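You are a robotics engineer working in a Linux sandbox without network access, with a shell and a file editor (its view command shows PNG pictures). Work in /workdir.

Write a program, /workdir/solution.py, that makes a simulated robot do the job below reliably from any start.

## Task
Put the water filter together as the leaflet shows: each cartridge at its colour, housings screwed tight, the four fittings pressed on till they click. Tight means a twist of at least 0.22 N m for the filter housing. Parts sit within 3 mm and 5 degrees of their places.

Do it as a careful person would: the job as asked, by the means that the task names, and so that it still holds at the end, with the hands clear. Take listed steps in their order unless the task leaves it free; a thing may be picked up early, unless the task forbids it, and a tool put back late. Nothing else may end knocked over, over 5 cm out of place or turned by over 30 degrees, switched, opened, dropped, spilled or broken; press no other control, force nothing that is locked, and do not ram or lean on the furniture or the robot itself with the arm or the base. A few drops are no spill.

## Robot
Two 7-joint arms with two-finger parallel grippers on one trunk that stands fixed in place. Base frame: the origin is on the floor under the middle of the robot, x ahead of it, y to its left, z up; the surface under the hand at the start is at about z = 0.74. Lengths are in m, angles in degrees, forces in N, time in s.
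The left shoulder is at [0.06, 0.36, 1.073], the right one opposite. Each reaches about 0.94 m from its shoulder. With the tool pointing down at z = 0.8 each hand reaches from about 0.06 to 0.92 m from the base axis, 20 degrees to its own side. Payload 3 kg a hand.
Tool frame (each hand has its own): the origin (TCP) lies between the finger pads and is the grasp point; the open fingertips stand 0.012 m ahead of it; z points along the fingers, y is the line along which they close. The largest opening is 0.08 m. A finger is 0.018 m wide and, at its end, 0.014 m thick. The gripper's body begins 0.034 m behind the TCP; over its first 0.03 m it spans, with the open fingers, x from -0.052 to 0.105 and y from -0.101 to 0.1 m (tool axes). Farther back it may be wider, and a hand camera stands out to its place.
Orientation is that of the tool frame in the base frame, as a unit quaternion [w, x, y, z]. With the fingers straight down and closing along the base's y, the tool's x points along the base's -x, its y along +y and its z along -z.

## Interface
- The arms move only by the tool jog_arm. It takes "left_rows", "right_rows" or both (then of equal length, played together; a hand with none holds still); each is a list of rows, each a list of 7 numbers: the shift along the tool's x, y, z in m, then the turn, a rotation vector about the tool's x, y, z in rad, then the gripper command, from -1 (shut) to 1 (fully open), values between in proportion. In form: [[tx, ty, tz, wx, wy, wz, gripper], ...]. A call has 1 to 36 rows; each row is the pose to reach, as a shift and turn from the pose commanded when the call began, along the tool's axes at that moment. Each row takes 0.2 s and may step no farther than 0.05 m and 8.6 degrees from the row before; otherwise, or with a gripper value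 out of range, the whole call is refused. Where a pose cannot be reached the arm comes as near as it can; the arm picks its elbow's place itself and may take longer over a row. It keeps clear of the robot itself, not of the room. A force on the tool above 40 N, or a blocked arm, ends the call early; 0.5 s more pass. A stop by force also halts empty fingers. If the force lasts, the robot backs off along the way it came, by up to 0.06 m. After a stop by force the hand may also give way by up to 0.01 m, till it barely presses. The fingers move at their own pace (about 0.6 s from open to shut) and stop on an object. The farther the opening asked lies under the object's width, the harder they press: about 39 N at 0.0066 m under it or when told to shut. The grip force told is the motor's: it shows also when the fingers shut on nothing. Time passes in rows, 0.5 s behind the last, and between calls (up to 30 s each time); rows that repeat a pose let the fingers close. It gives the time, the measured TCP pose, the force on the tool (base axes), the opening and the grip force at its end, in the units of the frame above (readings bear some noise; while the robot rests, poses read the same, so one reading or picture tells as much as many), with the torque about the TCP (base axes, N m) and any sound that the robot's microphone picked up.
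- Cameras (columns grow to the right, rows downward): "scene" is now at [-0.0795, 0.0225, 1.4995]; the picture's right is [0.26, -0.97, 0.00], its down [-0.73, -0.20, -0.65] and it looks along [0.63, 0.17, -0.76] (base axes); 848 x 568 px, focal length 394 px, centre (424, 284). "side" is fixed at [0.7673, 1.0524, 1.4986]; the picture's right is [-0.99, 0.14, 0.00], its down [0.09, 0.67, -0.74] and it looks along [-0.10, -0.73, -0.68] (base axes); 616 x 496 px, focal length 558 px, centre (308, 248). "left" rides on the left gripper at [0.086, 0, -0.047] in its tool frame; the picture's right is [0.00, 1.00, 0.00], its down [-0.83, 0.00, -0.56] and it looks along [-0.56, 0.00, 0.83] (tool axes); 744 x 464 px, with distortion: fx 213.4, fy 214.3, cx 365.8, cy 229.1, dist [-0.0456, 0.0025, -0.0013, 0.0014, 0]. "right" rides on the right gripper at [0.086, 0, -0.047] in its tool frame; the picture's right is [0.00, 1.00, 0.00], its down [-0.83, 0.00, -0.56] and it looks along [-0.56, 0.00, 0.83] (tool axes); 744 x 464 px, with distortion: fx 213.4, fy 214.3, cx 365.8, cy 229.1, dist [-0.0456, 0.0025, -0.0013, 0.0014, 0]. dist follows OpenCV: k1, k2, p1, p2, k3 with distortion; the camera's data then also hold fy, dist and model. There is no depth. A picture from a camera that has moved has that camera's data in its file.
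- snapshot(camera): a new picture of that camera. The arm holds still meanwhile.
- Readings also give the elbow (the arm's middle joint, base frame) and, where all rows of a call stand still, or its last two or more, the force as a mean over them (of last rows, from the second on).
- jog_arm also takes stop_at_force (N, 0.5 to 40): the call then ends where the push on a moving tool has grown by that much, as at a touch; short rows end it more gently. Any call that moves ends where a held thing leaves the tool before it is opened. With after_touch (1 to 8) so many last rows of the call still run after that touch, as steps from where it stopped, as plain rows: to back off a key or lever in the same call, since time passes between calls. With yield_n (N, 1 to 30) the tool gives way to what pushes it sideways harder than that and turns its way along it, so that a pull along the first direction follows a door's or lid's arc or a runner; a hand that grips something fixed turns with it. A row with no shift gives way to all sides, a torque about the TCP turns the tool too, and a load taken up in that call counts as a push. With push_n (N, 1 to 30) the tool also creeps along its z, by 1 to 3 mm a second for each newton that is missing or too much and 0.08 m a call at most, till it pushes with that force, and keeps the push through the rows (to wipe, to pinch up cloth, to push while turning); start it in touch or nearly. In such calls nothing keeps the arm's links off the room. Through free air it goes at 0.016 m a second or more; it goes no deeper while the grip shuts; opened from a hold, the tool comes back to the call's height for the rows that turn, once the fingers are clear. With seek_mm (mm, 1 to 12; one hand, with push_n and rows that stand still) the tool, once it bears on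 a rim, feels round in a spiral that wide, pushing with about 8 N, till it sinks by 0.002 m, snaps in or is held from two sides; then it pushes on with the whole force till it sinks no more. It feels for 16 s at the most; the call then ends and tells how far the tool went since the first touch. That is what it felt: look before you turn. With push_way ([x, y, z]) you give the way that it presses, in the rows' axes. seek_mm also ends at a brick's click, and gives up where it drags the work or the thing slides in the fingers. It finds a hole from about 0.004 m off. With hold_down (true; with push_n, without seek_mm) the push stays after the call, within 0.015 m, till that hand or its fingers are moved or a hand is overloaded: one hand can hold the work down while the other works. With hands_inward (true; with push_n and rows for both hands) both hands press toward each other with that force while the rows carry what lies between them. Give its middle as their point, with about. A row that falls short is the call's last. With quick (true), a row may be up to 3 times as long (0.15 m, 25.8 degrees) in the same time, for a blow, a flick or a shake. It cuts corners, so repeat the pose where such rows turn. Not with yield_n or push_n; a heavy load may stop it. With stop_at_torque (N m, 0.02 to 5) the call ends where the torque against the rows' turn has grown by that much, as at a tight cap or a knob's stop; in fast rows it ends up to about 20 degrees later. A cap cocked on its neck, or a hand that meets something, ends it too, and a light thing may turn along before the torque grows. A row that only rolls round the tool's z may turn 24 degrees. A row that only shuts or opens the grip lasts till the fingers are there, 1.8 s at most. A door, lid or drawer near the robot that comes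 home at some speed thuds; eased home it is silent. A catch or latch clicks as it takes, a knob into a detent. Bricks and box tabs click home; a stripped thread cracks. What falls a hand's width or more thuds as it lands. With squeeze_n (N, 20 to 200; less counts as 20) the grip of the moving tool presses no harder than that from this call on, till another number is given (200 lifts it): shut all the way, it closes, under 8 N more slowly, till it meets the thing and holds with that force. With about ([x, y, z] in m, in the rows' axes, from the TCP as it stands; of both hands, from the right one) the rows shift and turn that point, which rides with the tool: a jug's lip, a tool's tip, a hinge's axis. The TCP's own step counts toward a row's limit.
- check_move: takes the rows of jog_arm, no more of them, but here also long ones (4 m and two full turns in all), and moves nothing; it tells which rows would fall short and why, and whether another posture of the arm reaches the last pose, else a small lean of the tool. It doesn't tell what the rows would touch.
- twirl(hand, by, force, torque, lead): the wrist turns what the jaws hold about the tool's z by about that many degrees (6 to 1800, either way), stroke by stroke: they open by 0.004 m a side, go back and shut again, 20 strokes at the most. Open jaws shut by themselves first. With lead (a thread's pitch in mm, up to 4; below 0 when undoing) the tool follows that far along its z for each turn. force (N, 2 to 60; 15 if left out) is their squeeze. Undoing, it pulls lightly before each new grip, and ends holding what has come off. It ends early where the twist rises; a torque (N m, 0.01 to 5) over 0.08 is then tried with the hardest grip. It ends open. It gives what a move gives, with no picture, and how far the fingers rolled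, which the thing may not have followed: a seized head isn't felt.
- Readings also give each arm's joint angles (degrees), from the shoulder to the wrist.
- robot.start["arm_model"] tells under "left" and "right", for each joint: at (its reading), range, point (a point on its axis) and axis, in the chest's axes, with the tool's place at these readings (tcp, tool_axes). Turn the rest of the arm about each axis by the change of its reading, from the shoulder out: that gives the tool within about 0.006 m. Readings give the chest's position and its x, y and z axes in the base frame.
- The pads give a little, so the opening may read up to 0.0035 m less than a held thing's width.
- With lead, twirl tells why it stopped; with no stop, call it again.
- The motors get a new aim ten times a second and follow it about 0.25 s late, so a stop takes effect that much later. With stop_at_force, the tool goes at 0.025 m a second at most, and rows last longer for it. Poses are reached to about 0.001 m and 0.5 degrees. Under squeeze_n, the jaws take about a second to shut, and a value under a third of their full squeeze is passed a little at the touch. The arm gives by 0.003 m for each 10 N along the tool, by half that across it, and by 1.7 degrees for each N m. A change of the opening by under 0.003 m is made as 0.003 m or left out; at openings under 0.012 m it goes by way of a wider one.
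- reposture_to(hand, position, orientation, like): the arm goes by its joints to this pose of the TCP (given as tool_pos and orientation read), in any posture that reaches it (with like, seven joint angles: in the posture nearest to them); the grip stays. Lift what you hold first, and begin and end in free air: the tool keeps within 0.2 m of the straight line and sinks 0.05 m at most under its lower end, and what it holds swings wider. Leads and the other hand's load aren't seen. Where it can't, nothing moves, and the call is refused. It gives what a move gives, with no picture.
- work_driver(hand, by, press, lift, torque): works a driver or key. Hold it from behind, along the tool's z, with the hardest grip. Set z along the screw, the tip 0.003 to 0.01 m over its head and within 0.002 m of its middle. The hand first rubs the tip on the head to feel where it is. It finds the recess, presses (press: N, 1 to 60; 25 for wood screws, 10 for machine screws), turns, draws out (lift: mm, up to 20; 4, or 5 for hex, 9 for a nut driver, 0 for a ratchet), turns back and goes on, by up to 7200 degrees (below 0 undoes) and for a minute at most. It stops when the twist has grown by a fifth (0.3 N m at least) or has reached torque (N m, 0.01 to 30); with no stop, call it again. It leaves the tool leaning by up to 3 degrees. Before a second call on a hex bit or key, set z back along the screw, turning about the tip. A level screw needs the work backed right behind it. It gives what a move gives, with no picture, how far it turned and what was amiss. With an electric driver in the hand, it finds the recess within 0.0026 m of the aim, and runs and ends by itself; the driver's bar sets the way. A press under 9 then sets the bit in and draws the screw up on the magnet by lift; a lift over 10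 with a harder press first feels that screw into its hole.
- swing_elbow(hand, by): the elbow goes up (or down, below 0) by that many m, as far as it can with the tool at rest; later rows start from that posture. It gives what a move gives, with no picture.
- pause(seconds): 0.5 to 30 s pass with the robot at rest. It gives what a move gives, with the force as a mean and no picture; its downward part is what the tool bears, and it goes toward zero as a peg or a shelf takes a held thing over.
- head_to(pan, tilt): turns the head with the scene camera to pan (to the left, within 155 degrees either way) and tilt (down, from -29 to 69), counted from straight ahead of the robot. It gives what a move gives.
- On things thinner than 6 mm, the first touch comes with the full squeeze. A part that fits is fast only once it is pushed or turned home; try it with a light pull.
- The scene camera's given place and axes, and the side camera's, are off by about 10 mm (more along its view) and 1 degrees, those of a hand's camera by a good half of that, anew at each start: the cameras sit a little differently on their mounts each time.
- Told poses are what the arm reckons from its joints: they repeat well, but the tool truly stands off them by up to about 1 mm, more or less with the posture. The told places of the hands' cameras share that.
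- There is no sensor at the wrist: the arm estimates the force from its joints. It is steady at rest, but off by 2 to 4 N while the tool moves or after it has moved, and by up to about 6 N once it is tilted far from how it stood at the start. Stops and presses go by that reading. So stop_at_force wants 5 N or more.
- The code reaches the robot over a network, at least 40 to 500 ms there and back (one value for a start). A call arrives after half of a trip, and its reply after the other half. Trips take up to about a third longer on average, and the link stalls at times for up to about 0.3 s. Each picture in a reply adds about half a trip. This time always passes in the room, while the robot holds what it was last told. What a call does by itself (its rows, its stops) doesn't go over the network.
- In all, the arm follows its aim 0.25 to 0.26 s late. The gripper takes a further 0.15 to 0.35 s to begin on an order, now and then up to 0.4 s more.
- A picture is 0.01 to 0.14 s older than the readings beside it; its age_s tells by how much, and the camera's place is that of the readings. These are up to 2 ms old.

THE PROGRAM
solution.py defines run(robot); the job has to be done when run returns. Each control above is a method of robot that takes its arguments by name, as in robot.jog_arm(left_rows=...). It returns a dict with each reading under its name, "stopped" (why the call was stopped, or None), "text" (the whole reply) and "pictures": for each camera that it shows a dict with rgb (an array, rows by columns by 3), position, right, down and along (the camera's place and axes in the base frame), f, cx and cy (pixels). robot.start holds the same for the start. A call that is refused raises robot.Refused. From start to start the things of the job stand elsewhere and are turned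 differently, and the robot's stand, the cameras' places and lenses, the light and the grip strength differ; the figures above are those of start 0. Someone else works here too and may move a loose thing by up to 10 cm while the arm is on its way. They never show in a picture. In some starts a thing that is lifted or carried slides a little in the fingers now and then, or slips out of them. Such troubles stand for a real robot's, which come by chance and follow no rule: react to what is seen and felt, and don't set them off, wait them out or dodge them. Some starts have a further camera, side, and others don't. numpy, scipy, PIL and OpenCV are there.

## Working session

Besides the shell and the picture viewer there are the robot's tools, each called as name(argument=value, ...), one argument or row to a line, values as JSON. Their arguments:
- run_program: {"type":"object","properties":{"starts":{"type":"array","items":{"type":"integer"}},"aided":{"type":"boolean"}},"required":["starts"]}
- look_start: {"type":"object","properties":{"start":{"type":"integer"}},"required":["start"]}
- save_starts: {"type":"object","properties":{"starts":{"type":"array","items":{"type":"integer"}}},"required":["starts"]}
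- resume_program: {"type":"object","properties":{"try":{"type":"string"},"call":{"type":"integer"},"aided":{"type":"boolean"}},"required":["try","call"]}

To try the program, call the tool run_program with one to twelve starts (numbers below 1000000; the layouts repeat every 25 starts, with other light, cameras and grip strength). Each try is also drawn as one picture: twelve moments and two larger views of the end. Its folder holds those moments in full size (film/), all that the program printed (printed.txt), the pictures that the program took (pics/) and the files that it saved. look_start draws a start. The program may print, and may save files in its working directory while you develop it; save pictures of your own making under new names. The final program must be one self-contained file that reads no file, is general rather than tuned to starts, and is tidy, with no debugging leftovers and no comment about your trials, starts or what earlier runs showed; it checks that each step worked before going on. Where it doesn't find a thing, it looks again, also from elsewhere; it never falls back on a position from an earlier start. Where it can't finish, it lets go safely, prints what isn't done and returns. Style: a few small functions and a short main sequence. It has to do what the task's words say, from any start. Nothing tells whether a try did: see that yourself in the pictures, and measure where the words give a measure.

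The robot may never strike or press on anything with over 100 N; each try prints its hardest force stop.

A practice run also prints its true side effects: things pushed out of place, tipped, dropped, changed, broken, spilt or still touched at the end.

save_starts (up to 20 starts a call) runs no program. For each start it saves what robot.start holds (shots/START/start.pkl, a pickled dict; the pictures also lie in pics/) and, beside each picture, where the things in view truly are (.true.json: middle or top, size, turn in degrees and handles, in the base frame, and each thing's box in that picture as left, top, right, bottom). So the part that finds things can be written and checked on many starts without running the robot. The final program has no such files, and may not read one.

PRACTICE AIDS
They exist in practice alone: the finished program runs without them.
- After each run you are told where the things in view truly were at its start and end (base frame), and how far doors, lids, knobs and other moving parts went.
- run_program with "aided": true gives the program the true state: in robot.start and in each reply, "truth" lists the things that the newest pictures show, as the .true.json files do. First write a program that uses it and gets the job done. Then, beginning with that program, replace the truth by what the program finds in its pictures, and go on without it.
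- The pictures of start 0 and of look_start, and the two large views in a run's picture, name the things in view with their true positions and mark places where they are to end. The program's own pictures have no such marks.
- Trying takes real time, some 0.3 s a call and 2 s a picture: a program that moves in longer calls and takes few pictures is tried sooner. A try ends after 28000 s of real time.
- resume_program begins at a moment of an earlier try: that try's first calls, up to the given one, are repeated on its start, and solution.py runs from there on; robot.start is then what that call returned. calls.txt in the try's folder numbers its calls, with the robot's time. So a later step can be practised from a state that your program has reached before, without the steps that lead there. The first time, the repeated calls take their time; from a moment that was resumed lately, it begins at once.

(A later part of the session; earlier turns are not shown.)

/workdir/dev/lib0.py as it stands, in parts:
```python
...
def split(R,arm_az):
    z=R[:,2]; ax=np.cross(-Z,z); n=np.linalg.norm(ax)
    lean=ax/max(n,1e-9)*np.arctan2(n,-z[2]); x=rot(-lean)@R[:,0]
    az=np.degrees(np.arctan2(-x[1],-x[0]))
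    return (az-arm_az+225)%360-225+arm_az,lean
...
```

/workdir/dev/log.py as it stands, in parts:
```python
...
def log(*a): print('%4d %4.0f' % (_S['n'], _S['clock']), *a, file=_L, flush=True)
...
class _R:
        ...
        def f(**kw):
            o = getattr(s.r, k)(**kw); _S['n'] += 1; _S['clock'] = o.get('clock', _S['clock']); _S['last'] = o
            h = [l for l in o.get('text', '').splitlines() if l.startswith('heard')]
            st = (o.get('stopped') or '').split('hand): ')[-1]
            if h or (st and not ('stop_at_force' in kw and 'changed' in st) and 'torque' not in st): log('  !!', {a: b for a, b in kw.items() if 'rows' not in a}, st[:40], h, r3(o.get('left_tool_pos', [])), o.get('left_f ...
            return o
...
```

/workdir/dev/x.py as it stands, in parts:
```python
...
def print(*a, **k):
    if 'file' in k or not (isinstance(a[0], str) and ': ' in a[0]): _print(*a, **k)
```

run_program(
  starts=[26,27,28,33,35,37,40,42],
  aided=true,
)

```text
start 26: the program ran to its end; ended at 3836 s after 2249 calls; force stops 1, the hardest at 50 N; side effects: wf housing0 on the floor; picture: runs/038_start26/film.png
truly, at the start (base frame, m): filter base middle [0.658, 0.28, 0.765], turned -131.0 degrees; housing seal middle [0.626, 0.423, 0.758], turned -134.0 degrees; sediment cartridge middle [0.807, 0.481, 0.785], turned -161.0 degrees; housing seal middle [0.571, 0.365, 0.758], turned -134.0 degrees; carbon cartridge middle [0.918, 0.574, 0.785], turned -106.0 degrees; housing seal middle [0.515, 0.307, 0.758], turned -134.0 degrees; mineral cartridge middle [0.902, 0.47, 0.785], turned -106.0 degrees; filter housing middle [0.511, 0.077, 0.794], turned -149.0 degrees; filter housing middle [0.408, 0.236, 0.794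], turned -133.0 degrees; filter housing middle [0.342, 0.107, 0.794], turned -103.0 degrees; spout middle [0.821, 0.646, 0.801], turned -133.0 degrees; tap knob middle [0.723, 0.512, 0.758], turned -133.0 degrees; inlet elbow middle [0.79, 0.593, 0.766], turned -133.0 degrees; drain stopper middle [0.757, 0.549, 0.762], turned -133.0 degrees; feeder leaflet middle [0.651, -0.015, 0.873], turned 45.0 degrees; seal board middle [0.571, 0.365, 0.749], turned -134.0 degrees
truly, at the end (base frame, m): filter base middle [0.664, 0.278, 0.765], turned -132.0 degrees; housing seal middle [0.666, 0.28, 0.788], turned -143.0 degrees; sediment cartridge middle [0.727, 0.346, 0.819], turned -173.0 degrees; housing seal middle [0.725, 0.347, 0.788], turned -132.0 degrees; carbon cartridge middle [0.755, 0.469, 0.759], turned -67.0 degrees; housing seal middle [0.609, 0.215, 0.776], turned 173.0 degrees; mineral cartridge middle [0.68, 0.413, 0.759], turned -55.0 degrees; filter housing middle [0.71, 0.085, 0.028], turned 96.0 degrees; filter housing middle [0.608, 0.215, 0.832], turned 43.0 degrees; filter housing middle [0.412, 0.024, 0.768], turned -137.0 degrees; spout middle [0.82, 0.649, 0.8], turned -134.0 degrees; tap knob middle [0.541, 0.177, 0.784], turned 12.0 degrees; inlet elbow middle [0.751, 0.643, 0.748], turned 33.0 degrees; drain stopper middle [0.755, 0.414, 0.788], turned -55.0 degrees; seal board middle [0.559, 0.368, 0.749], turned -131.0 degrees; feeder leaflet middle [0.651, -0.015, 0.873], turned 45.0 degrees
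seal the seal could not be fitted
seal the seal could not be fitted
green cartridge the green cartridge could not be fitted
black cartridge the black cartridge could not be fitted
housing the housing could not be fitted
housing the housing could not be fitted
elbow the elbow could not be fitted
knob the knob could not be fitted
spout the spout could not be fitted
fitted 4

start 27: the program ran to its end; ended at 2280 s after 1503 calls; force stops 4, the hardest at 72 N; side effects: none; picture: runs/038_start27/film.png
truly, at the start (base frame, m): filter base middle [0.672, 0.274, 0.765], turned -139.0 degrees; housing seal middle [0.614, 0.439, 0.758], turned -132.0 degrees; sediment cartridge middle [0.828, 0.501, 0.785], turned -135.0 degrees; housing seal middle [0.561, 0.379, 0.758], turned -132.0 degrees; carbon cartridge middle [0.908, 0.624, 0.785], turned -124.0 degrees; housing seal middle [0.509, 0.319, 0.758], turned -132.0 degrees; mineral cartridge middle [0.93, 0.473, 0.785], turned -141.0 degrees; filter housing middle [0.521, 0.065, 0.794], turned -145.0 degrees; filter housing middle [0.436, 0.178, 0.794], turned -140.0 degrees; filter housing middle [0.354, 0.132, 0.794], turned -107.0 degrees; spout middle [0.811, 0.614, 0.801], turned -134.0 degrees; tap knob middle [0.709, 0.483, 0.758], turned -134.0 degrees; inlet elbow middle [0.779, 0.562, 0.766], turned -134.0 degrees; drain stopper middle [0.744, 0.519, 0.762], turned -134.0 degrees; feeder leaflet middle [0.651, -0.015, 0.873], turned 45.0 degrees; seal board middle [0.562, 0.379, 0.749], turned -131.0 degrees
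truly, at the end (base frame, m): filter base middle [0.688, 0.219, 0.767], turned -134.0 degrees; housing seal middle [0.691, 0.222, 0.778], turned -139.0 degrees; sediment cartridge middle [0.751, 0.286, 0.822], turned -147.0 degrees; housing seal middle [0.752, 0.286, 0.777], turned -107.0 degrees; carbon cartridge middle [0.69, 0.223, 0.821], turned 152.0 degrees; housing seal middle [0.63, 0.159, 0.778], turned -115.0 degrees; mineral cartridge middle [0.629, 0.16, 0.821], turned 165.0 degrees; filter housing middle [0.689, 0.223, 0.834], turned -2.0 degrees; filter housing middle [0.629, 0.16, 0.834], turned 89.0 degrees; filter housing middle [0.75, 0.287, 0.834], turned 111.0 degrees; spout middle [0.581, 0.102, 0.83], turned -134.0 degrees; tap knob middle [0.561, 0.122, 0.785], turned 165.0 degrees; inlet elbow middle [0.811, 0.326, 0.794], turned -132.0 degrees; drain stopper middle [0.781, 0.354, 0.788], turned 126.0 degrees; seal board middle [0.56, 0.396, 0.749], turned -138.0 degrees; fittings board middle [0.766, 0.54, 0.751], turned -135.0 degrees
knob the knob could not be fitted
spout the spout could not be fitted
fitted 11

start 28: the program ran to its end; ended at 4340 s after 2515 calls; force stops 1, the hardest at 48 N; side effects: wf sediment on the floor; picture: runs/038_start28/film.png
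truly, at the start (base frame, m): filter base middle [0.657, 0.292, 0.765], turned -137.0 degrees; housing seal middle [0.641, 0.465, 0.758], turned -129.0 degrees; sediment cartridge middle [0.825, 0.506, 0.785], turned -142.0 degrees; housing seal middle [0.591, 0.402, 0.758], turned -129.0 degrees; carbon cartridge middle [0.894, 0.563, 0.785], turned -148.0 degrees; housing seal middle [0.542, 0.34, 0.758], turned -129.0 degrees; mineral cartridge middle [0.942, 0.522, 0.785], turned -149.0 degrees; filter housing middle [0.513, 0.091, 0.794], turned -153.0 degrees; filter housing middle [0.424, 0.155, 0.794], turned -162.0 degrees; filter housing middle [0.441, 0.004, 0.794], turned -133.0 degrees; spout middle [0.792, 0.672, 0.801], turned -130.0 degrees; tap knob middle [0.702, 0.533, 0.758], turned -130.0 degrees; inlet elbow middle [0.764, 0.617, 0.766], turned -130.0 degrees; drain stopper middle [0.734, 0.571, 0.762], turned -130.0 degrees; feeder leaflet middle [0.651, -0.015, 0.873], turned 45.0 degrees; feeder flower middle [0.742, -0.163, 0.763], turned 45.0 degrees
truly, at the end (base frame, m): filter base middle [0.62, 0.298, 0.765], turned -140.0 degrees; housing seal middle [0.623, 0.301, 0.776], turned -171.0 degrees; sediment cartridge middle [0.618, 1.455, 0.019], turned 18.0 degrees; housing seal middle [0.69, 0.357, 0.776], turned -157.0 degrees; carbon cartridge middle [0.623, 0.301, 0.819], turned 164.0 degrees; housing seal middle [0.556, 0.243, 0.776], turned -137.0 degrees; mineral cartridge middle [0.556, 0.244, 0.819], turned 171.0 degrees; filter housing middle [0.69, 0.357, 0.832], turned 42.0 degrees; filter housing middle [0.556, 0.243, 0.832], turned 27.0 degrees; filter housing middle [0.623, 0.3, 0.832], turned 173.0 degrees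; spout middle [0.79, 0.674, 0.8], turned -130.0 degrees; tap knob middle [0.484, 0.214, 0.784], turned 159.0 degrees; inlet elbow middle [0.731, 0.575, 0.766], turned -150.0 degrees; drain stopper middle [0.727, 0.421, 0.788], turned 121.0 degrees; seal board middle [0.59, 0.405, 0.749], turned -130.0 degrees; fittings board middle [0.753, 0.594, 0.751], turned -129.0 degrees
seal the seal could not be fitted
seal the seal could not be fitted
yellow cartridge the yellow cartridge could not be fitted
elbow the elbow could not be fitted
spout the spout could not be fitted
fitted 8

start 33: the program ran to its end; ended at 4316 s after 2804 calls; force stops 3, the hardest at 49 N; side effects: wf housing2 on the floor; picture: runs/038_start33/film.png
truly, at the start (base frame, m): filter base middle [0.684, 0.287, 0.765], turned -127.0 degrees; housing seal middle [0.613, 0.435, 0.758], turned -132.0 degrees; sediment cartridge middle [0.839, 0.497, 0.785], turned -147.0 degrees; housing seal middle [0.56, 0.375, 0.758], turned -132.0 degrees; carbon cartridge middle [0.894, 0.454, 0.785], turned -136.0 degrees; housing seal middle [0.507, 0.315, 0.758], turned -132.0 degrees; mineral cartridge middle [0.945, 0.514, 0.785], turned -128.0 degrees; filter housing middle [0.511, 0.078, 0.794], turned -148.0 degrees; filter housing middle [0.434, 0.235, 0.794], turned -146.0 degrees; filter housing middle [0.365, 0.051, 0.794], turned -168.0 degrees; spout middle [0.818, 0.624, 0.801], turned -141.0 degrees; tap knob middle [0.702, 0.506, 0.758], turned -141.0 degrees; inlet elbow middle [0.78, 0.576, 0.766], turned -141.0 degrees; drain stopper middle [0.74, 0.537, 0.762], turned -141.0 degrees; feeder leaflet middle [0.651, -0.015, 0.873], turned 45.0 degrees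; seal board middle [0.56, 0.375, 0.749], turned -131.0 degrees
truly, at the end (base frame, m): filter base middle [0.656, 0.29, 0.765], turned -127.0 degrees; housing seal middle [0.659, 0.294, 0.776], turned -140.0 degrees; sediment cartridge middle [0.449, 0.236, 0.759], turned -173.0 degrees; housing seal middle [0.711, 0.364, 0.776], turned -101.0 degrees; carbon cartridge middle [0.659, 0.294, 0.819], turned -176.0 degrees; housing seal middle [0.607, 0.223, 0.776], turned -102.0 degrees; mineral cartridge middle [0.295, 0.141, 0.767], turned -150.0 degrees; filter housing middle [0.658, 0.294, 0.832], turned 4.0 degrees; filter housing middle [0.606, 0.223, 0.832], turned 28.0 degrees; filter housing middle [0.568, 0.477, 0.028], turned 35.0 degrees; spout middle [0.542, 0.206, 0.766], turned -136.0 degrees; tap knob middle [0.615, 0.345, 0.752], turned -47.0 degrees; inlet elbow middle [0.765, 0.411, 0.792], turned -126.0 degrees; drain stopper middle [0.733, 0.435, 0.788], turned -179.0 degrees; fittings board middle [0.764, 0.555, 0.751], turned -141.0 degrees; seal board middle [0.323, 0.173, 0.749], turned -158.0 degrees
yellow cartridge the yellow cartridge could not be fitted
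green cartridge the green cartridge could not be fitted
housing the housing could not be fitted
knob the knob could not be fitted
spout the spout could not be fitted
fitted 8

start 35: the program ran to its end; ended at 2423 s after 1383 calls; force stops 1, the hardest at 49 N; side effects: none; picture: runs/038_start35/film.png
truly, at the start (base frame, m): filter base middle [0.67, 0.291, 0.765], turned -134.0 degrees; housing seal middle [0.583, 0.391, 0.758], turned -127.0 degrees; sediment cartridge middle [0.794, 0.511, 0.785], turned -133.0 degrees; housing seal middle [0.536, 0.327, 0.758], turned -127.0 degrees; carbon cartridge middle [0.908, 0.528, 0.785], turned -165.0 degrees; housing seal middle [0.488, 0.262, 0.758], turned -127.0 degrees; mineral cartridge middle [0.857, 0.436, 0.785], turned -125.0 degrees; filter housing middle [0.523, 0.063, 0.794], turned -134.0 degrees; filter housing middle [0.388, 0.22, 0.794], turned -101.0 degrees; filter housing middle [0.396, 0.045, 0.794], turned -137.0 degrees; spout middle [0.808, 0.685, 0.801], turned -129.0 degrees; tap knob middle [0.719, 0.544, 0.758], turned -129.0 degrees; inlet elbow middle [0.781, 0.629, 0.766], turned -129.0 degrees; drain stopper middle [0.75, 0.583, 0.762], turned -129.0 degrees; feeder leaflet middle [0.651, -0.015, 0.873], turned 45.0 degrees; seal board middle [0.536, 0.327, 0.749], turned -126.0 degrees
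truly, at the end (base frame, m): filter base middle [0.632, 0.291, 0.765], turned -136.0 degrees; housing seal middle [0.635, 0.294, 0.776], turned -150.0 degrees; sediment cartridge middle [0.699, 0.355, 0.819], turned -162.0 degrees; housing seal middle [0.572, 0.233, 0.776], turned -118.0 degrees; carbon cartridge middle [0.635, 0.294, 0.819], turned -146.0 degrees; housing seal middle [0.699, 0.355, 0.776], turned -163.0 degrees; mineral cartridge middle [0.571, 0.233, 0.819], turned 174.0 degrees; filter housing middle [0.635, 0.294, 0.832], turned -1.0 degrees; filter housing middle [0.698, 0.354, 0.833], turned 109.0 degrees; filter housing middle [0.571, 0.233, 0.832], turned 7.0 degrees; spout middle [0.401, 0.146, 0.748], turned 98.0 degrees; tap knob middle [0.523, 0.203, 0.786], turned -174.0 degrees; inlet elbow middle [0.761, 0.391, 0.792], turned -138.0 degrees; drain stopper middle [0.733, 0.42, 0.788], turned 126.0 degrees; seal board middle [0.538, 0.332, 0.749], turned -131.0 degrees; fittings board middle [0.77, 0.607, 0.751], turned -129.0 degrees
seal the seal could not be fitted
knob the knob could not be fitted
spout the spout could not be fitted
fitted 10

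start 37: the program ran to its end; ended at 1854 s after 1014 calls; force stops 5, the hardest at 54 N; side effects: none; picture: runs/038_start37/film.png
truly, at the start (base frame, m): filter base middle [0.659, 0.297, 0.765], turned -133.0 degrees; housing seal middle [0.561, 0.405, 0.758], turned -132.0 degrees; sediment cartridge middle [0.805, 0.466, 0.785], turned -133.0 degrees; housing seal middle [0.508, 0.345, 0.758], turned -132.0 degrees; carbon cartridge middle [0.888, 0.516, 0.785], turned -158.0 degrees; housing seal middle [0.456, 0.284, 0.758], turned -132.0 degrees; mineral cartridge middle [0.865, 0.441, 0.785], turned -156.0 degrees; filter housing middle [0.518, 0.075, 0.794], turned -124.0 degrees; filter housing middle [0.393, 0.161, 0.794], turned -144.0 degrees; filter housing middle [0.389, 0.051, 0.794], turned -139.0 degrees; spout middle [0.795, 0.633, 0.801], turned -132.0 degrees; tap knob middle [0.7, 0.497, 0.758], turned -132.0 degrees; inlet elbow middle [0.765, 0.579, 0.766], turned -132.0 degrees; drain stopper middle [0.733, 0.534, 0.762], turned -132.0 degrees; feeder leaflet middle [0.651, -0.015, 0.873], turned 45.0 degrees; seal board middle [0.508, 0.345, 0.749], turned -131.0 degrees
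truly, at the end (base frame, m): filter base middle [0.632, 0.302, 0.765], turned -133.0 degrees; housing seal middle [0.635, 0.305, 0.776], turned 120.0 degrees; sediment cartridge middle [0.696, 0.369, 0.819], turned -153.0 degrees; housing seal middle [0.575, 0.24, 0.776], turned -172.0 degrees; carbon cartridge middle [0.576, 0.348, 0.759], turned -40.0 degrees; housing seal middle [0.695, 0.369, 0.776], turned -144.0 degrees; mineral cartridge middle [0.575, 0.24, 0.819], turned 144.0 degrees; filter housing middle [0.634, 0.305, 0.833], turned 15.0 degrees; filter housing middle [0.695, 0.369, 0.832], turned 78.0 degrees; filter housing middle [0.574, 0.241, 0.832], turned -12.0 degrees; spout middle [0.527, 0.183, 0.828], turned -133.0 degrees; tap knob middle [0.506, 0.203, 0.784], turned -155.0 degrees; inlet elbow middle [0.779, 0.602, 0.756], turned -172.0 degrees; drain stopper middle [0.725, 0.437, 0.788], turned 33.0 degrees; seal board middle [0.506, 0.346, 0.749], turned -130.0 degrees; fittings board middle [0.752, 0.557, 0.751], turned -132.0 degrees
black cartridge the black cartridge could not be fitted
elbow the elbow could not be fitted
fitted 11

start 40: the program ran to its end; ended at 1989 s after 1070 calls; force stops 2, the hardest at 49 N; side effects: none; picture: runs/038_start40/film.png
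truly, at the start (base frame, m): filter base middle [0.683, 0.261, 0.765], turned -136.0 degrees; housing seal middle [0.625, 0.396, 0.758], turned -126.0 degrees; sediment cartridge middle [0.79, 0.485, 0.785], turned -164.0 degrees; housing seal middle [0.578, 0.332, 0.758], turned -126.0 degrees; carbon cartridge middle [0.917, 0.519, 0.785], turned -108.0 degrees; housing seal middle [0.531, 0.267, 0.758], turned -126.0 degrees; mineral cartridge middle [0.845, 0.558, 0.785], turned -124.0 degrees; filter housing middle [0.507, 0.057, 0.794], turned -137.0 degrees; filter housing middle [0.424, 0.231, 0.794], turned -154.0 degrees; filter housing middle [0.363, 0.068, 0.794], turned -163.0 degrees; spout middle [0.789, 0.635, 0.801], turned -140.0 degrees; tap knob middle [0.675, 0.514, 0.758], turned -140.0 degrees; inlet elbow middle [0.752, 0.586, 0.766], turned -140.0 degrees; drain stopper middle [0.713, 0.546, 0.762], turned -140.0 degrees; feeder leaflet middle [0.651, -0.015, 0.873], turned 45.0 degrees; seal board middle [0.579, 0.332, 0.749], turned -126.0 degrees
truly, at the end (base frame, m): filter base middle [0.656, 0.27, 0.765], turned -135.0 degrees; housing seal middle [0.659, 0.272, 0.776], turned -152.0 degrees; sediment cartridge middle [0.722, 0.335, 0.819], turned 137.0 degrees; housing seal middle [0.597, 0.21, 0.776], turned -115.0 degrees; carbon cartridge middle [0.659, 0.273, 0.819], turned 100.0 degrees; housing seal middle [0.721, 0.334, 0.776], turned -157.0 degrees; mineral cartridge middle [0.597, 0.21, 0.819], turned -163.0 degrees; filter housing middle [0.658, 0.272, 0.832], turned -13.0 degrees; filter housing middle [0.596, 0.21, 0.832], turned 20.0 degrees; filter housing middle [0.721, 0.335, 0.832], turned 34.0 degrees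; spout middle [0.575, 0.152, 0.828], turned 121.0 degrees; tap knob middle [0.527, 0.175, 0.784], turned -129.0 degrees; inlet elbow middle [0.782, 0.372, 0.792], turned -134.0 degrees; drain stopper middle [0.724, 0.444, 0.749], turned 64.0 degrees; seal board middle [0.578, 0.331, 0.749], turned -127.0 degrees; fittings board middle [0.736, 0.565, 0.751], turned -140.0 degrees
seal the seal could not be fitted
stopper the stopper could not be fitted
spout the spout could not be fitted
fitted 10

start 42: the program ran to its end; ended at 1724 s after 957 calls; force stops 0; side effects: none; picture: runs/038_start42/film.png
truly, at the start (base frame, m): filter base middle [0.654, 0.274, 0.765], turned -139.0 degrees; housing seal middle [0.573, 0.38, 0.758], turned -141.0 degrees; sediment cartridge middle [0.904, 0.45, 0.785], turned -134.0 degrees; housing seal middle [0.511, 0.33, 0.758], turned -141.0 degrees; carbon cartridge middle [0.899, 0.595, 0.785], turned -171.0 degrees; housing seal middle [0.449, 0.279, 0.758], turned -141.0 degrees; mineral cartridge middle [0.947, 0.518, 0.785], turned -110.0 degrees; filter housing middle [0.489, 0.087, 0.794], turned -150.0 degrees; filter housing middle [0.389, 0.212, 0.794], turned -145.0 degrees; filter housing middle [0.37, 0.094, 0.794], turned -139.0 degrees; spout middle [0.762, 0.646, 0.801], turned -130.0 degrees; tap knob middle [0.671, 0.507, 0.758], turned -130.0 degrees; inlet elbow middle [0.734, 0.591, 0.766], turned -130.0 degrees; drain stopper middle [0.703, 0.546, 0.762], turned -130.0 degrees; feeder leaflet middle [0.651, -0.015, 0.873], turned 45.0 degrees; seal board middle [0.511, 0.33, 0.749], turned -141.0 degrees
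truly, at the end (base frame, m): filter base middle [0.636, 0.272, 0.765], turned -140.0 degrees; housing seal middle [0.639, 0.275, 0.776], turned -150.0 degrees; sediment cartridge middle [0.707, 0.331, 0.819], turned 175.0 degrees; housing seal middle [0.572, 0.218, 0.776], turned -152.0 degrees; carbon cartridge middle [0.639, 0.275, 0.819], turned 116.0 degrees; housing seal middle [0.706, 0.332, 0.776], turned 130.0 degrees; mineral cartridge middle [0.571, 0.218, 0.819], turned -151.0 degrees; filter housing middle [0.639, 0.275, 0.832], turned -11.0 degrees; filter housing middle [0.571, 0.218, 0.832], turned 41.0 degrees; filter housing middle [0.706, 0.331, 0.832], turned 62.0 degrees; spout middle [0.518, 0.167, 0.828], turned -140.0 degrees; tap knob middle [0.499, 0.189, 0.784], turned 149.0 degrees; inlet elbow middle [0.723, 0.54, 0.761], turned 132.0 degrees; drain stopper middle [0.744, 0.395, 0.788], turned 120.0 degrees; seal board middle [0.512, 0.329, 0.749], turned -141.0 degrees; fittings board middle [0.722, 0.569, 0.751], turned -130.0 degrees
seal the seal could not be fitted
elbow the elbow could not be fitted
fitted 11
```

```bash
cd /workdir && cat > tmp/sum.py <<'E'
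import sys,glob,re,itertools
for d in sorted(glob.glob('/workdir/runs/%s*'%sys.argv[1])):
    print('##',d.split('/')[-1]); secs=[]
    for l in open(d+'/log.txt'):
        if '=====' in l: secs.append([l])
        elif secs: secs[-1].append(l)
    for s in secs:
        ev=[]
        for l in s:
            if 'DROPPED' in l: ev.append('DROP')
            elif 'TROUBLE' in l and 'emulated' not in l: ev.append(re.sub(r'stopped in row \d+ \(left hand\): |the |it ','',l.split('Trouble: ')[-1].strip())[:22])
            elif '  found' in l: ev.append('f(z%s t%.0f)'%(l.split('[')[1].split()[2][2:5],sum(float(x)**2 for x in l.split('[')[1].split(']')[0].split()[4:])**.5))
            elif 'GIVEN' in l: ev.append('XXX')
            elif 'SLID' in l and len(sys.argv)>2: ev.append('slid')
            elif 'SURVEY' in l: ev.append('survey')
            elif 'Error' in l: ev.append(l.strip()[:80])
        if ev:
            out=[]; 
            for e in ev:
                if e in out[-3:] and len(out)>4: continue
                out.append(e)
            print(' ',s[0].split()[0],s[0].split('===== ')[1].split()[0],'|',', '.join(out[:9]+out[9:][-1:]), '(%d)'%len(ev))
E
python tmp/sum.py 038
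```

```text
## 038_start26
  51 seal | DROP, f(z787 t1), fingers met something, f(z787 t2), grip missed, f(z786 t1), f(z787 t1), XXX (16)
  273 seal | DROP, f(z787 t5), grip missed, f(z787 t2), hand finds no room, f(z787 t4), grip missed, f(z787 t2), hand finds no room, XXX (16)
  462 yellow | DROP, f(z779 t0) (2)
  524 green | DROP, f(z812 t132), hand finds no room, f(z812 t132), hand finds no room, f(z812 t131), XXX (16)
  668 black | DROP, f(z758 t91), hand finds no room, f(z758 t91), hand finds no room, f(z758 t90), XXX (16)
  812 housing | DROP, f(z778 t0) (2)
  917 housing | DROP, f(z763 t71), hand finds no room, f(z795 t109), hand finds no room, f(z794 t108), f(z762 t71), f(z796 t110), hand finds no room, XXX (17)
  1263 housing | DROP, f(z766 t89), hand finds no room, f(z768 t90), hand finds no room, f(z767 t90), f(z767 t89), f(z766 t89), hand finds no room, XXX (16)
  1436 elbow | DROP, f(z771 t6), does not stay in one p, f(z755 t73), hand finds no room, f(z742 t7), does not stay in one p, f(z744 t10), f(z744 t5), XXX (18)
  1722 knob | DROP, f(z740 t0), is not in its seat, f(z780 t80), hand finds no room, f(z783 t95), fingers met something, f(z740 t0), is not in its seat, XXX (14)
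  1938 spout | survey, f(z754 t83), hand finds no room, survey, f(z751 t83), f(z748 t78), hand finds no room, survey, f(z748 t77), XXX (25)
## 038_start27
  82 seal | DROP, f(z751 t18) (2)
  143 yellow | DROP, f(z774 t0) (2)
  325 housing | DROP, f(z788 t0) (2)
  433 housing | DROP, f(z740 t0) (2)
  545 stopper | DROP, f(z788 t69), sits askew in hand, f(z774 t0) (4)
  924 knob | DROP, f(z740 t0), is not in its seat, f(z786 t106), hand finds no room, f(z784 t88), f(z784 t89), f(z781 t96), hand finds no room, XXX (17)
  1183 spout | held thing left, f(z776 t6), does not come into lin, f(z776 t6), does not come into lin, XXX (11)
## 038_start28
  24 seal | DROP, f(z787 t5), grip missed, f(z788 t5), grip missed, f(z787 t4), f(z787 t5), f(z788 t5), grip missed, XXX (16)
  270 seal | DROP, f(z787 t5), grip missed, f(z787 t5), grip missed, f(z788 t5), XXX (16)
  483 yellow | DROP, f(z768 t99), hand finds no room, f(z773 t102), hand finds no room, is not in sight, f(z768 t98), f(z772 t102), hand finds no room, XXX (13)
  717 black | DROP, f(z740 t0) (2)
  935 housing | DROP, f(z767 t91) (2)
  1101 stopper | DROP, f(z774 t0) (2)
  1170 elbow | fingers met something, f(z748 t0), fingers met something, f(z748 t0), fingers met something, f(z745 t1), f(z746 t2), f(z746 t1), fingers met something, XXX (14)
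  1381 knob | DROP, f(z740 t0) (2)
  1442 spout | survey, f(z740 t0), survey, f(z759 t6), survey, f(z740 t0), does not stay in one p, f(z743 t3), survey, XXX (54)
## 038_start33
  112 yellow | DROP, f(z759 t90), hand finds no room, f(z759 t90), hand finds no room, f(z758 t90), XXX (16)
  282 green | does not go in, does not go in, does not go in, does not go in, f(z765 t88), hand finds no room, f(z764 t88), XXX (13)
  1357 housing | DROP, f(z740 t0) (2)
  1453 housing | DROP, f(z799 t72), f(z796 t72), f(z818 t88), f(z812 t88), hand finds no room, f(z797 t74), f(z837 t102), f(z811 t88), XXX (29)
  2072 stopper | DROP, f(z774 t0) (2)
  2172 knob | sits askew in hand, sits askew in hand, sits askew in hand, sits askew in hand, held thing left, f(z752 t83), hand finds no room, f(z756 t96), f(z755 t96), XXX (12)
  2338 spout | DROP, f(z759 t88), hand finds no room, f(z758 t2), f(z781 t103), f(z757 t1), f(z761 t89), hand finds no room, f(z756 t77), XXX (21)
## 038_start35
  51 seal | DROP, f(z756 t14) (2)
  113 seal | DROP, f(z787 t1), fingers met something, f(z786 t0), fingers met something, f(z787 t1), XXX (16)
  324 yellow | DROP, f(z779 t0) (2)
  438 housing | survey (1)
  705 elbow | held thing left, f(z748 t0) (2)
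  790 knob | is not in its seat, f(z783 t97), hand finds no room, f(z782 t78), hand finds no room, f(z784 t70), sits askew in hand, does not click, f(z784 t93), XXX (14)
  1076 spout | DROP, f(z748 t6), does not click, f(z768 t106), hand finds no room, f(z758 t88), f(z755 t4), f(z768 t105), hand finds no room, XXX (18)
## 038_start37
  23 seal | DROP, f(z748 t11) (2)
  84 seal | held thing left, f(z758 t0) (2)
  145 seal | DROP, f(z762 t47) (2)
  274 black | DROP, f(z758 t92), hand finds no room, f(z756 t89), hand finds no room, f(z759 t92), f(z757 t89), f(z758 t89), hand finds no room, XXX (16)
  417 housing | survey (1)
  646 stopper | DROP, f(z745 t3) (2)
  784 elbow | DROP, f(z753 t84), hand finds no room, f(z758 t110), hand finds no room, f(z753 t84), f(z754 t106), f(z759 t112), hand finds no room, XXX (16)
  926 knob | DROP, f(z740 t0) (2)
## 038_start40
  52 seal | DROP, f(z748 t12) (2)
  114 seal | DROP, f(z788 t4), grip missed, f(z788 t4), grip missed, XXX (16)
  380 black | DROP, f(z784 t2) (2)
  664 stopper | DROP, f(z747 t89), hand finds no room, f(z744 t78), hand finds no room, f(z745 t77), f(z745 t79), f(z747 t89), hand finds no room, XXX (16)
  805 elbow | DROP, f(z748 t0) (2)
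  892 spout | DROP, f(z749 t95), f(z776 t6), grip missed, f(z776 t6), XXX (13)
## 038_start42
  23 seal | DROP, f(z758 t0) (2)
  81 seal | DROP, f(z787 t2), fingers met something, f(z787 t2), grip missed, f(z788 t4), f(z787 t3), f(z787 t2), grip missed, XXX (16)
  357 black | DROP, f(z740 t0) (2)
  544 housing | survey (1)
  734 elbow | DROP, f(z768 t113), hand finds no room, f(z768 t113), hand finds no room, f(z768 t114), f(z768 t112), f(z767 t113), hand finds no room, XXX (16)
  906 spout | DROP, f(z776 t6) (2)
```

```bash
cd /workdir; ls; wc -l src/*.py dev/*.py; cat mk.sh; cat src/a_arm.py
```

```text
dev
lf.sh
lg.sh
mk.sh
pics
runs
shots
solution.py
src
src_v1
start0
tmp
   149 src/a_arm.py
   136 src/b2_parts.py
   248 src/b_vision.py
   273 src/c_plan.py
   251 src/d_find.py
   305 src/e_steps.py
    16 dev/d1.py
    24 dev/drop.py
    13 dev/e1.py
    23 dev/e10.py
    14 dev/e11.py
    10 dev/e12.py
    20 dev/e13.py
    22 dev/e14.py
    11 dev/e15.py
    15 dev/e16.py
    35 dev/e2.py
    29 dev/e3.py
    14 dev/e4.py
    23 dev/e5.py
    16 dev/e6.py
    21 dev/e7.py
    21 dev/e8.py
    13 dev/e9.py
    24 dev/kin.py
    73 dev/lib0.py
   100 dev/log.py
     2 dev/state.py
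    65 dev/vis0.py
     5 dev/x.py
    21 dev/x1.py
    15 dev/x2.py
    19 dev/x3.py
    19 dev/x_ring.py
  2045 total
#!/bin/bash
cd /workdir; cat src/a_arm.py src/b_vision.py src/b2_parts.py src/c_plan.py src/d_find.py src/e_steps.py "$@" > solution.py; python -c "import ast;ast.parse(open('solution.py').read())"; wc -l solution.py
"""Assembles the water filter with the left arm and its hand camera.

A pose is [x, y, z, azimuth, pitch]: the camera faces along the azimuth and the
fingers lean that way by the pitch, so the jaws always close level.
"""
import contextlib
import copy
import itertools
from dataclasses import dataclass

import cv2
import numpy as np
from scipy.linalg import block_diag
from scipy.ndimage import gaussian_filter1d
from scipy.spatial.transform import Rotation

UP = np.array([0.0, 0.0, 1.0])


class Trouble(Exception):
    """A step did not work."""


# ---------------------------------------------------------------- the arm

def unit(vector):
    return vector / (np.linalg.norm(vector, axis=-1, keepdims=True) + 1e-12)


def turned(vector):
    return Rotation.from_rotvec(vector).as_matrix()


def heading(degrees):
    angle = np.radians(degrees)
    return np.stack([np.cos(angle), np.sin(angle), 0 * angle], -1)


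def bearing(vector):
    return np.degrees(np.arctan2(vector[..., 1], vector[..., 0]))


def wrapped(degrees, middle=0):
    return (degrees - middle + 180) % 360 - 180 + middle


def tool_axes(pose):
    ahead, side, pitch = heading(pose[..., 3]), heading(pose[..., 3] + 90), np.radians(pose[..., 4:])
    along = ahead * np.sin(pitch) - UP * np.cos(pitch)
    return np.stack([np.cross(side, along), side, along], -1)


def pose_of(position, axes):
    azimuth = bearing(axes[..., 1]) - 90
    pitch = np.degrees(np.arctan2((axes[..., 2] * heading(azimuth)).sum(-1), -axes[..., 2, 2]))
    return np.concatenate([position, np.stack([azimuth, pitch], -1)], -1)


def lifted(pose, height):
    return pose + np.array([0, 0, height, 0, 0])


class Arm:
    """One arm. Rows count from the commanded pose, so that is tracked as `aim`."""

    def __init__(self, robot, side):
        self.robot, self.side, self.clicked = robot, side, False
        self.shoulder = np.array([0.06, 0.36 if side == "left" else -0.36, 1.073])
        self.read(robot.start)
        self.aim, self.aim_axes, self.jaws = self.position, self.axes, 1.0

    def read(self, reply):
        w, x, y, z = reply[self.side + "_orientation"]
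        self.axes = Rotation.from_quat([x, y, z, w]).as_matrix()
        self.position = np.array(reply[self.side + "_tool_pos"])
        self.width = reply[self.side + "_gripper_width"]
        self.stopped = reply.get("stopped")
        for line in reply.get("text", "").splitlines():
            if line.startswith("heard") and ("snap" in line or "pop" in line):
                self.clicked = line.rfind("snap") > line.rfind("pop")

    def unwound(self, pose):
        """The same pose, with the azimuth counted in the wrist's range."""
        middle = bearing(pose[:3] - self.shoulder) - 45
        return np.array([*pose[:3], wrapped(pose[3], middle), pose[4]])

    @property
    def pose(self):
        return self.unwound(pose_of(self.aim, self.aim_axes))

    def row(self, pose):
        turn = Rotation.from_matrix(self.aim_axes.T @ tool_axes(pose)).as_rotvec()
        return [*map(float, (pose[:3] - self.aim) @ self.aim_axes), *map(float, turn), self.jaws]

    def play(self, poses, **options):
        """One call. The aim then follows the reading, by half where they nearly agree."""
        rows = {self.side + "_rows": [self.row(pose) for pose in poses]}
        try:
            self.read(self.robot.jog_arm(**rows, **options))
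        except self.robot.Refused as refusal:
            raise Trouble(refusal) from None
        goal, axes = poses[-1][:3], tool_axes(poses[-1])
        miss, tilt = self.position - goal, Rotation.from_matrix(self.axes @ axes.T).as_rotvec()
        share = 1.0 if self.stopped or np.linalg.norm(miss) > 0.0012 else 0.5
        if self.stopped and "stop_at_force" in options and np.linalg.norm(miss[:2]) < 0.004:
            miss, tilt = miss * UP, 0 * tilt  # a descent that ends at a touch stays aimed along its line
        self.aim, self.aim_axes = goal + share * miss, turned(share * tilt) @ axes

    def move(self, *goals, speed=0.18, spin=38, **options):
        """Goes through poses in straight lines; False if it was stopped on the way."""
        way = np.array([self.pose, *map(self.unwound, goals)])
        steps = np.abs(np.diff(way, axis=0))
        times = np.cumsum([0, *np.maximum(np.linalg.norm(steps[:, :3], axis=1) / speed, steps[:, 3:].sum(1) / spin)])
        ticks = np.linspace(0, times[-1], int(times[-1] / 0.2) + 2)[1:]
        poses = [*np.transpose([np.interp(ticks, times, column) for column in way.T]), way[-1]]
        while poses:
            count = 20 if len(poses) > 22 else 22
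            self.play(poses[:count], **options)
            poses = [] if self.stopped else poses[count:]
        return not self.stopped

    def go(self, *goals, **options):
        if not self.move(*goals, **options):
            raise Trouble(self.stopped)

    def grip(self, width, **options):
        self.jaws = float(np.clip(width / 0.04 - 1, -1, 1))
        self.play([self.pose], **options)
        return self.width


def box_points(*spans):
    """Points on the faces of a box, at most 12 mm apart."""
    points = np.array(list(itertools.product(*[np.linspace(a, b, int(abs(b - a) / 0.012) + 2) for a, b in spans])))
    return points[((points == points.min(0)) | (points == points.max(0))).any(1)]


def finger_points(width):
    half = np.vstack([box_points((-0.009, 0.009), (width / 2, width / 2 + 0.014), (-0.01, 0.012)),
                      box_points((-0.01, 0.01), (width / 2 + 0.015, width / 2 + 0.026), (-0.034, -0.02))])
    return np.vstack([half, half * [1, -1, 1]])


BODY = np.vstack([box_points((-0.021, 0.021), (-0.101, 0.101), (-0.07, -0.034)),
                  box_points((-0.03, 0.03), (-0.101, 0.101), (-0.11, -0.10)),
                  box_points((-0.052, -0.025), (-0.017, 0.017), (-0.08, -0.043)),
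                  box_points((0.072, 0.107), (-0.015, 0.015), (-0.08, -0.04)),
                  box_points((0.02, 0.08), (-0.015, 0.015), (-0.07, -0.06))])
```

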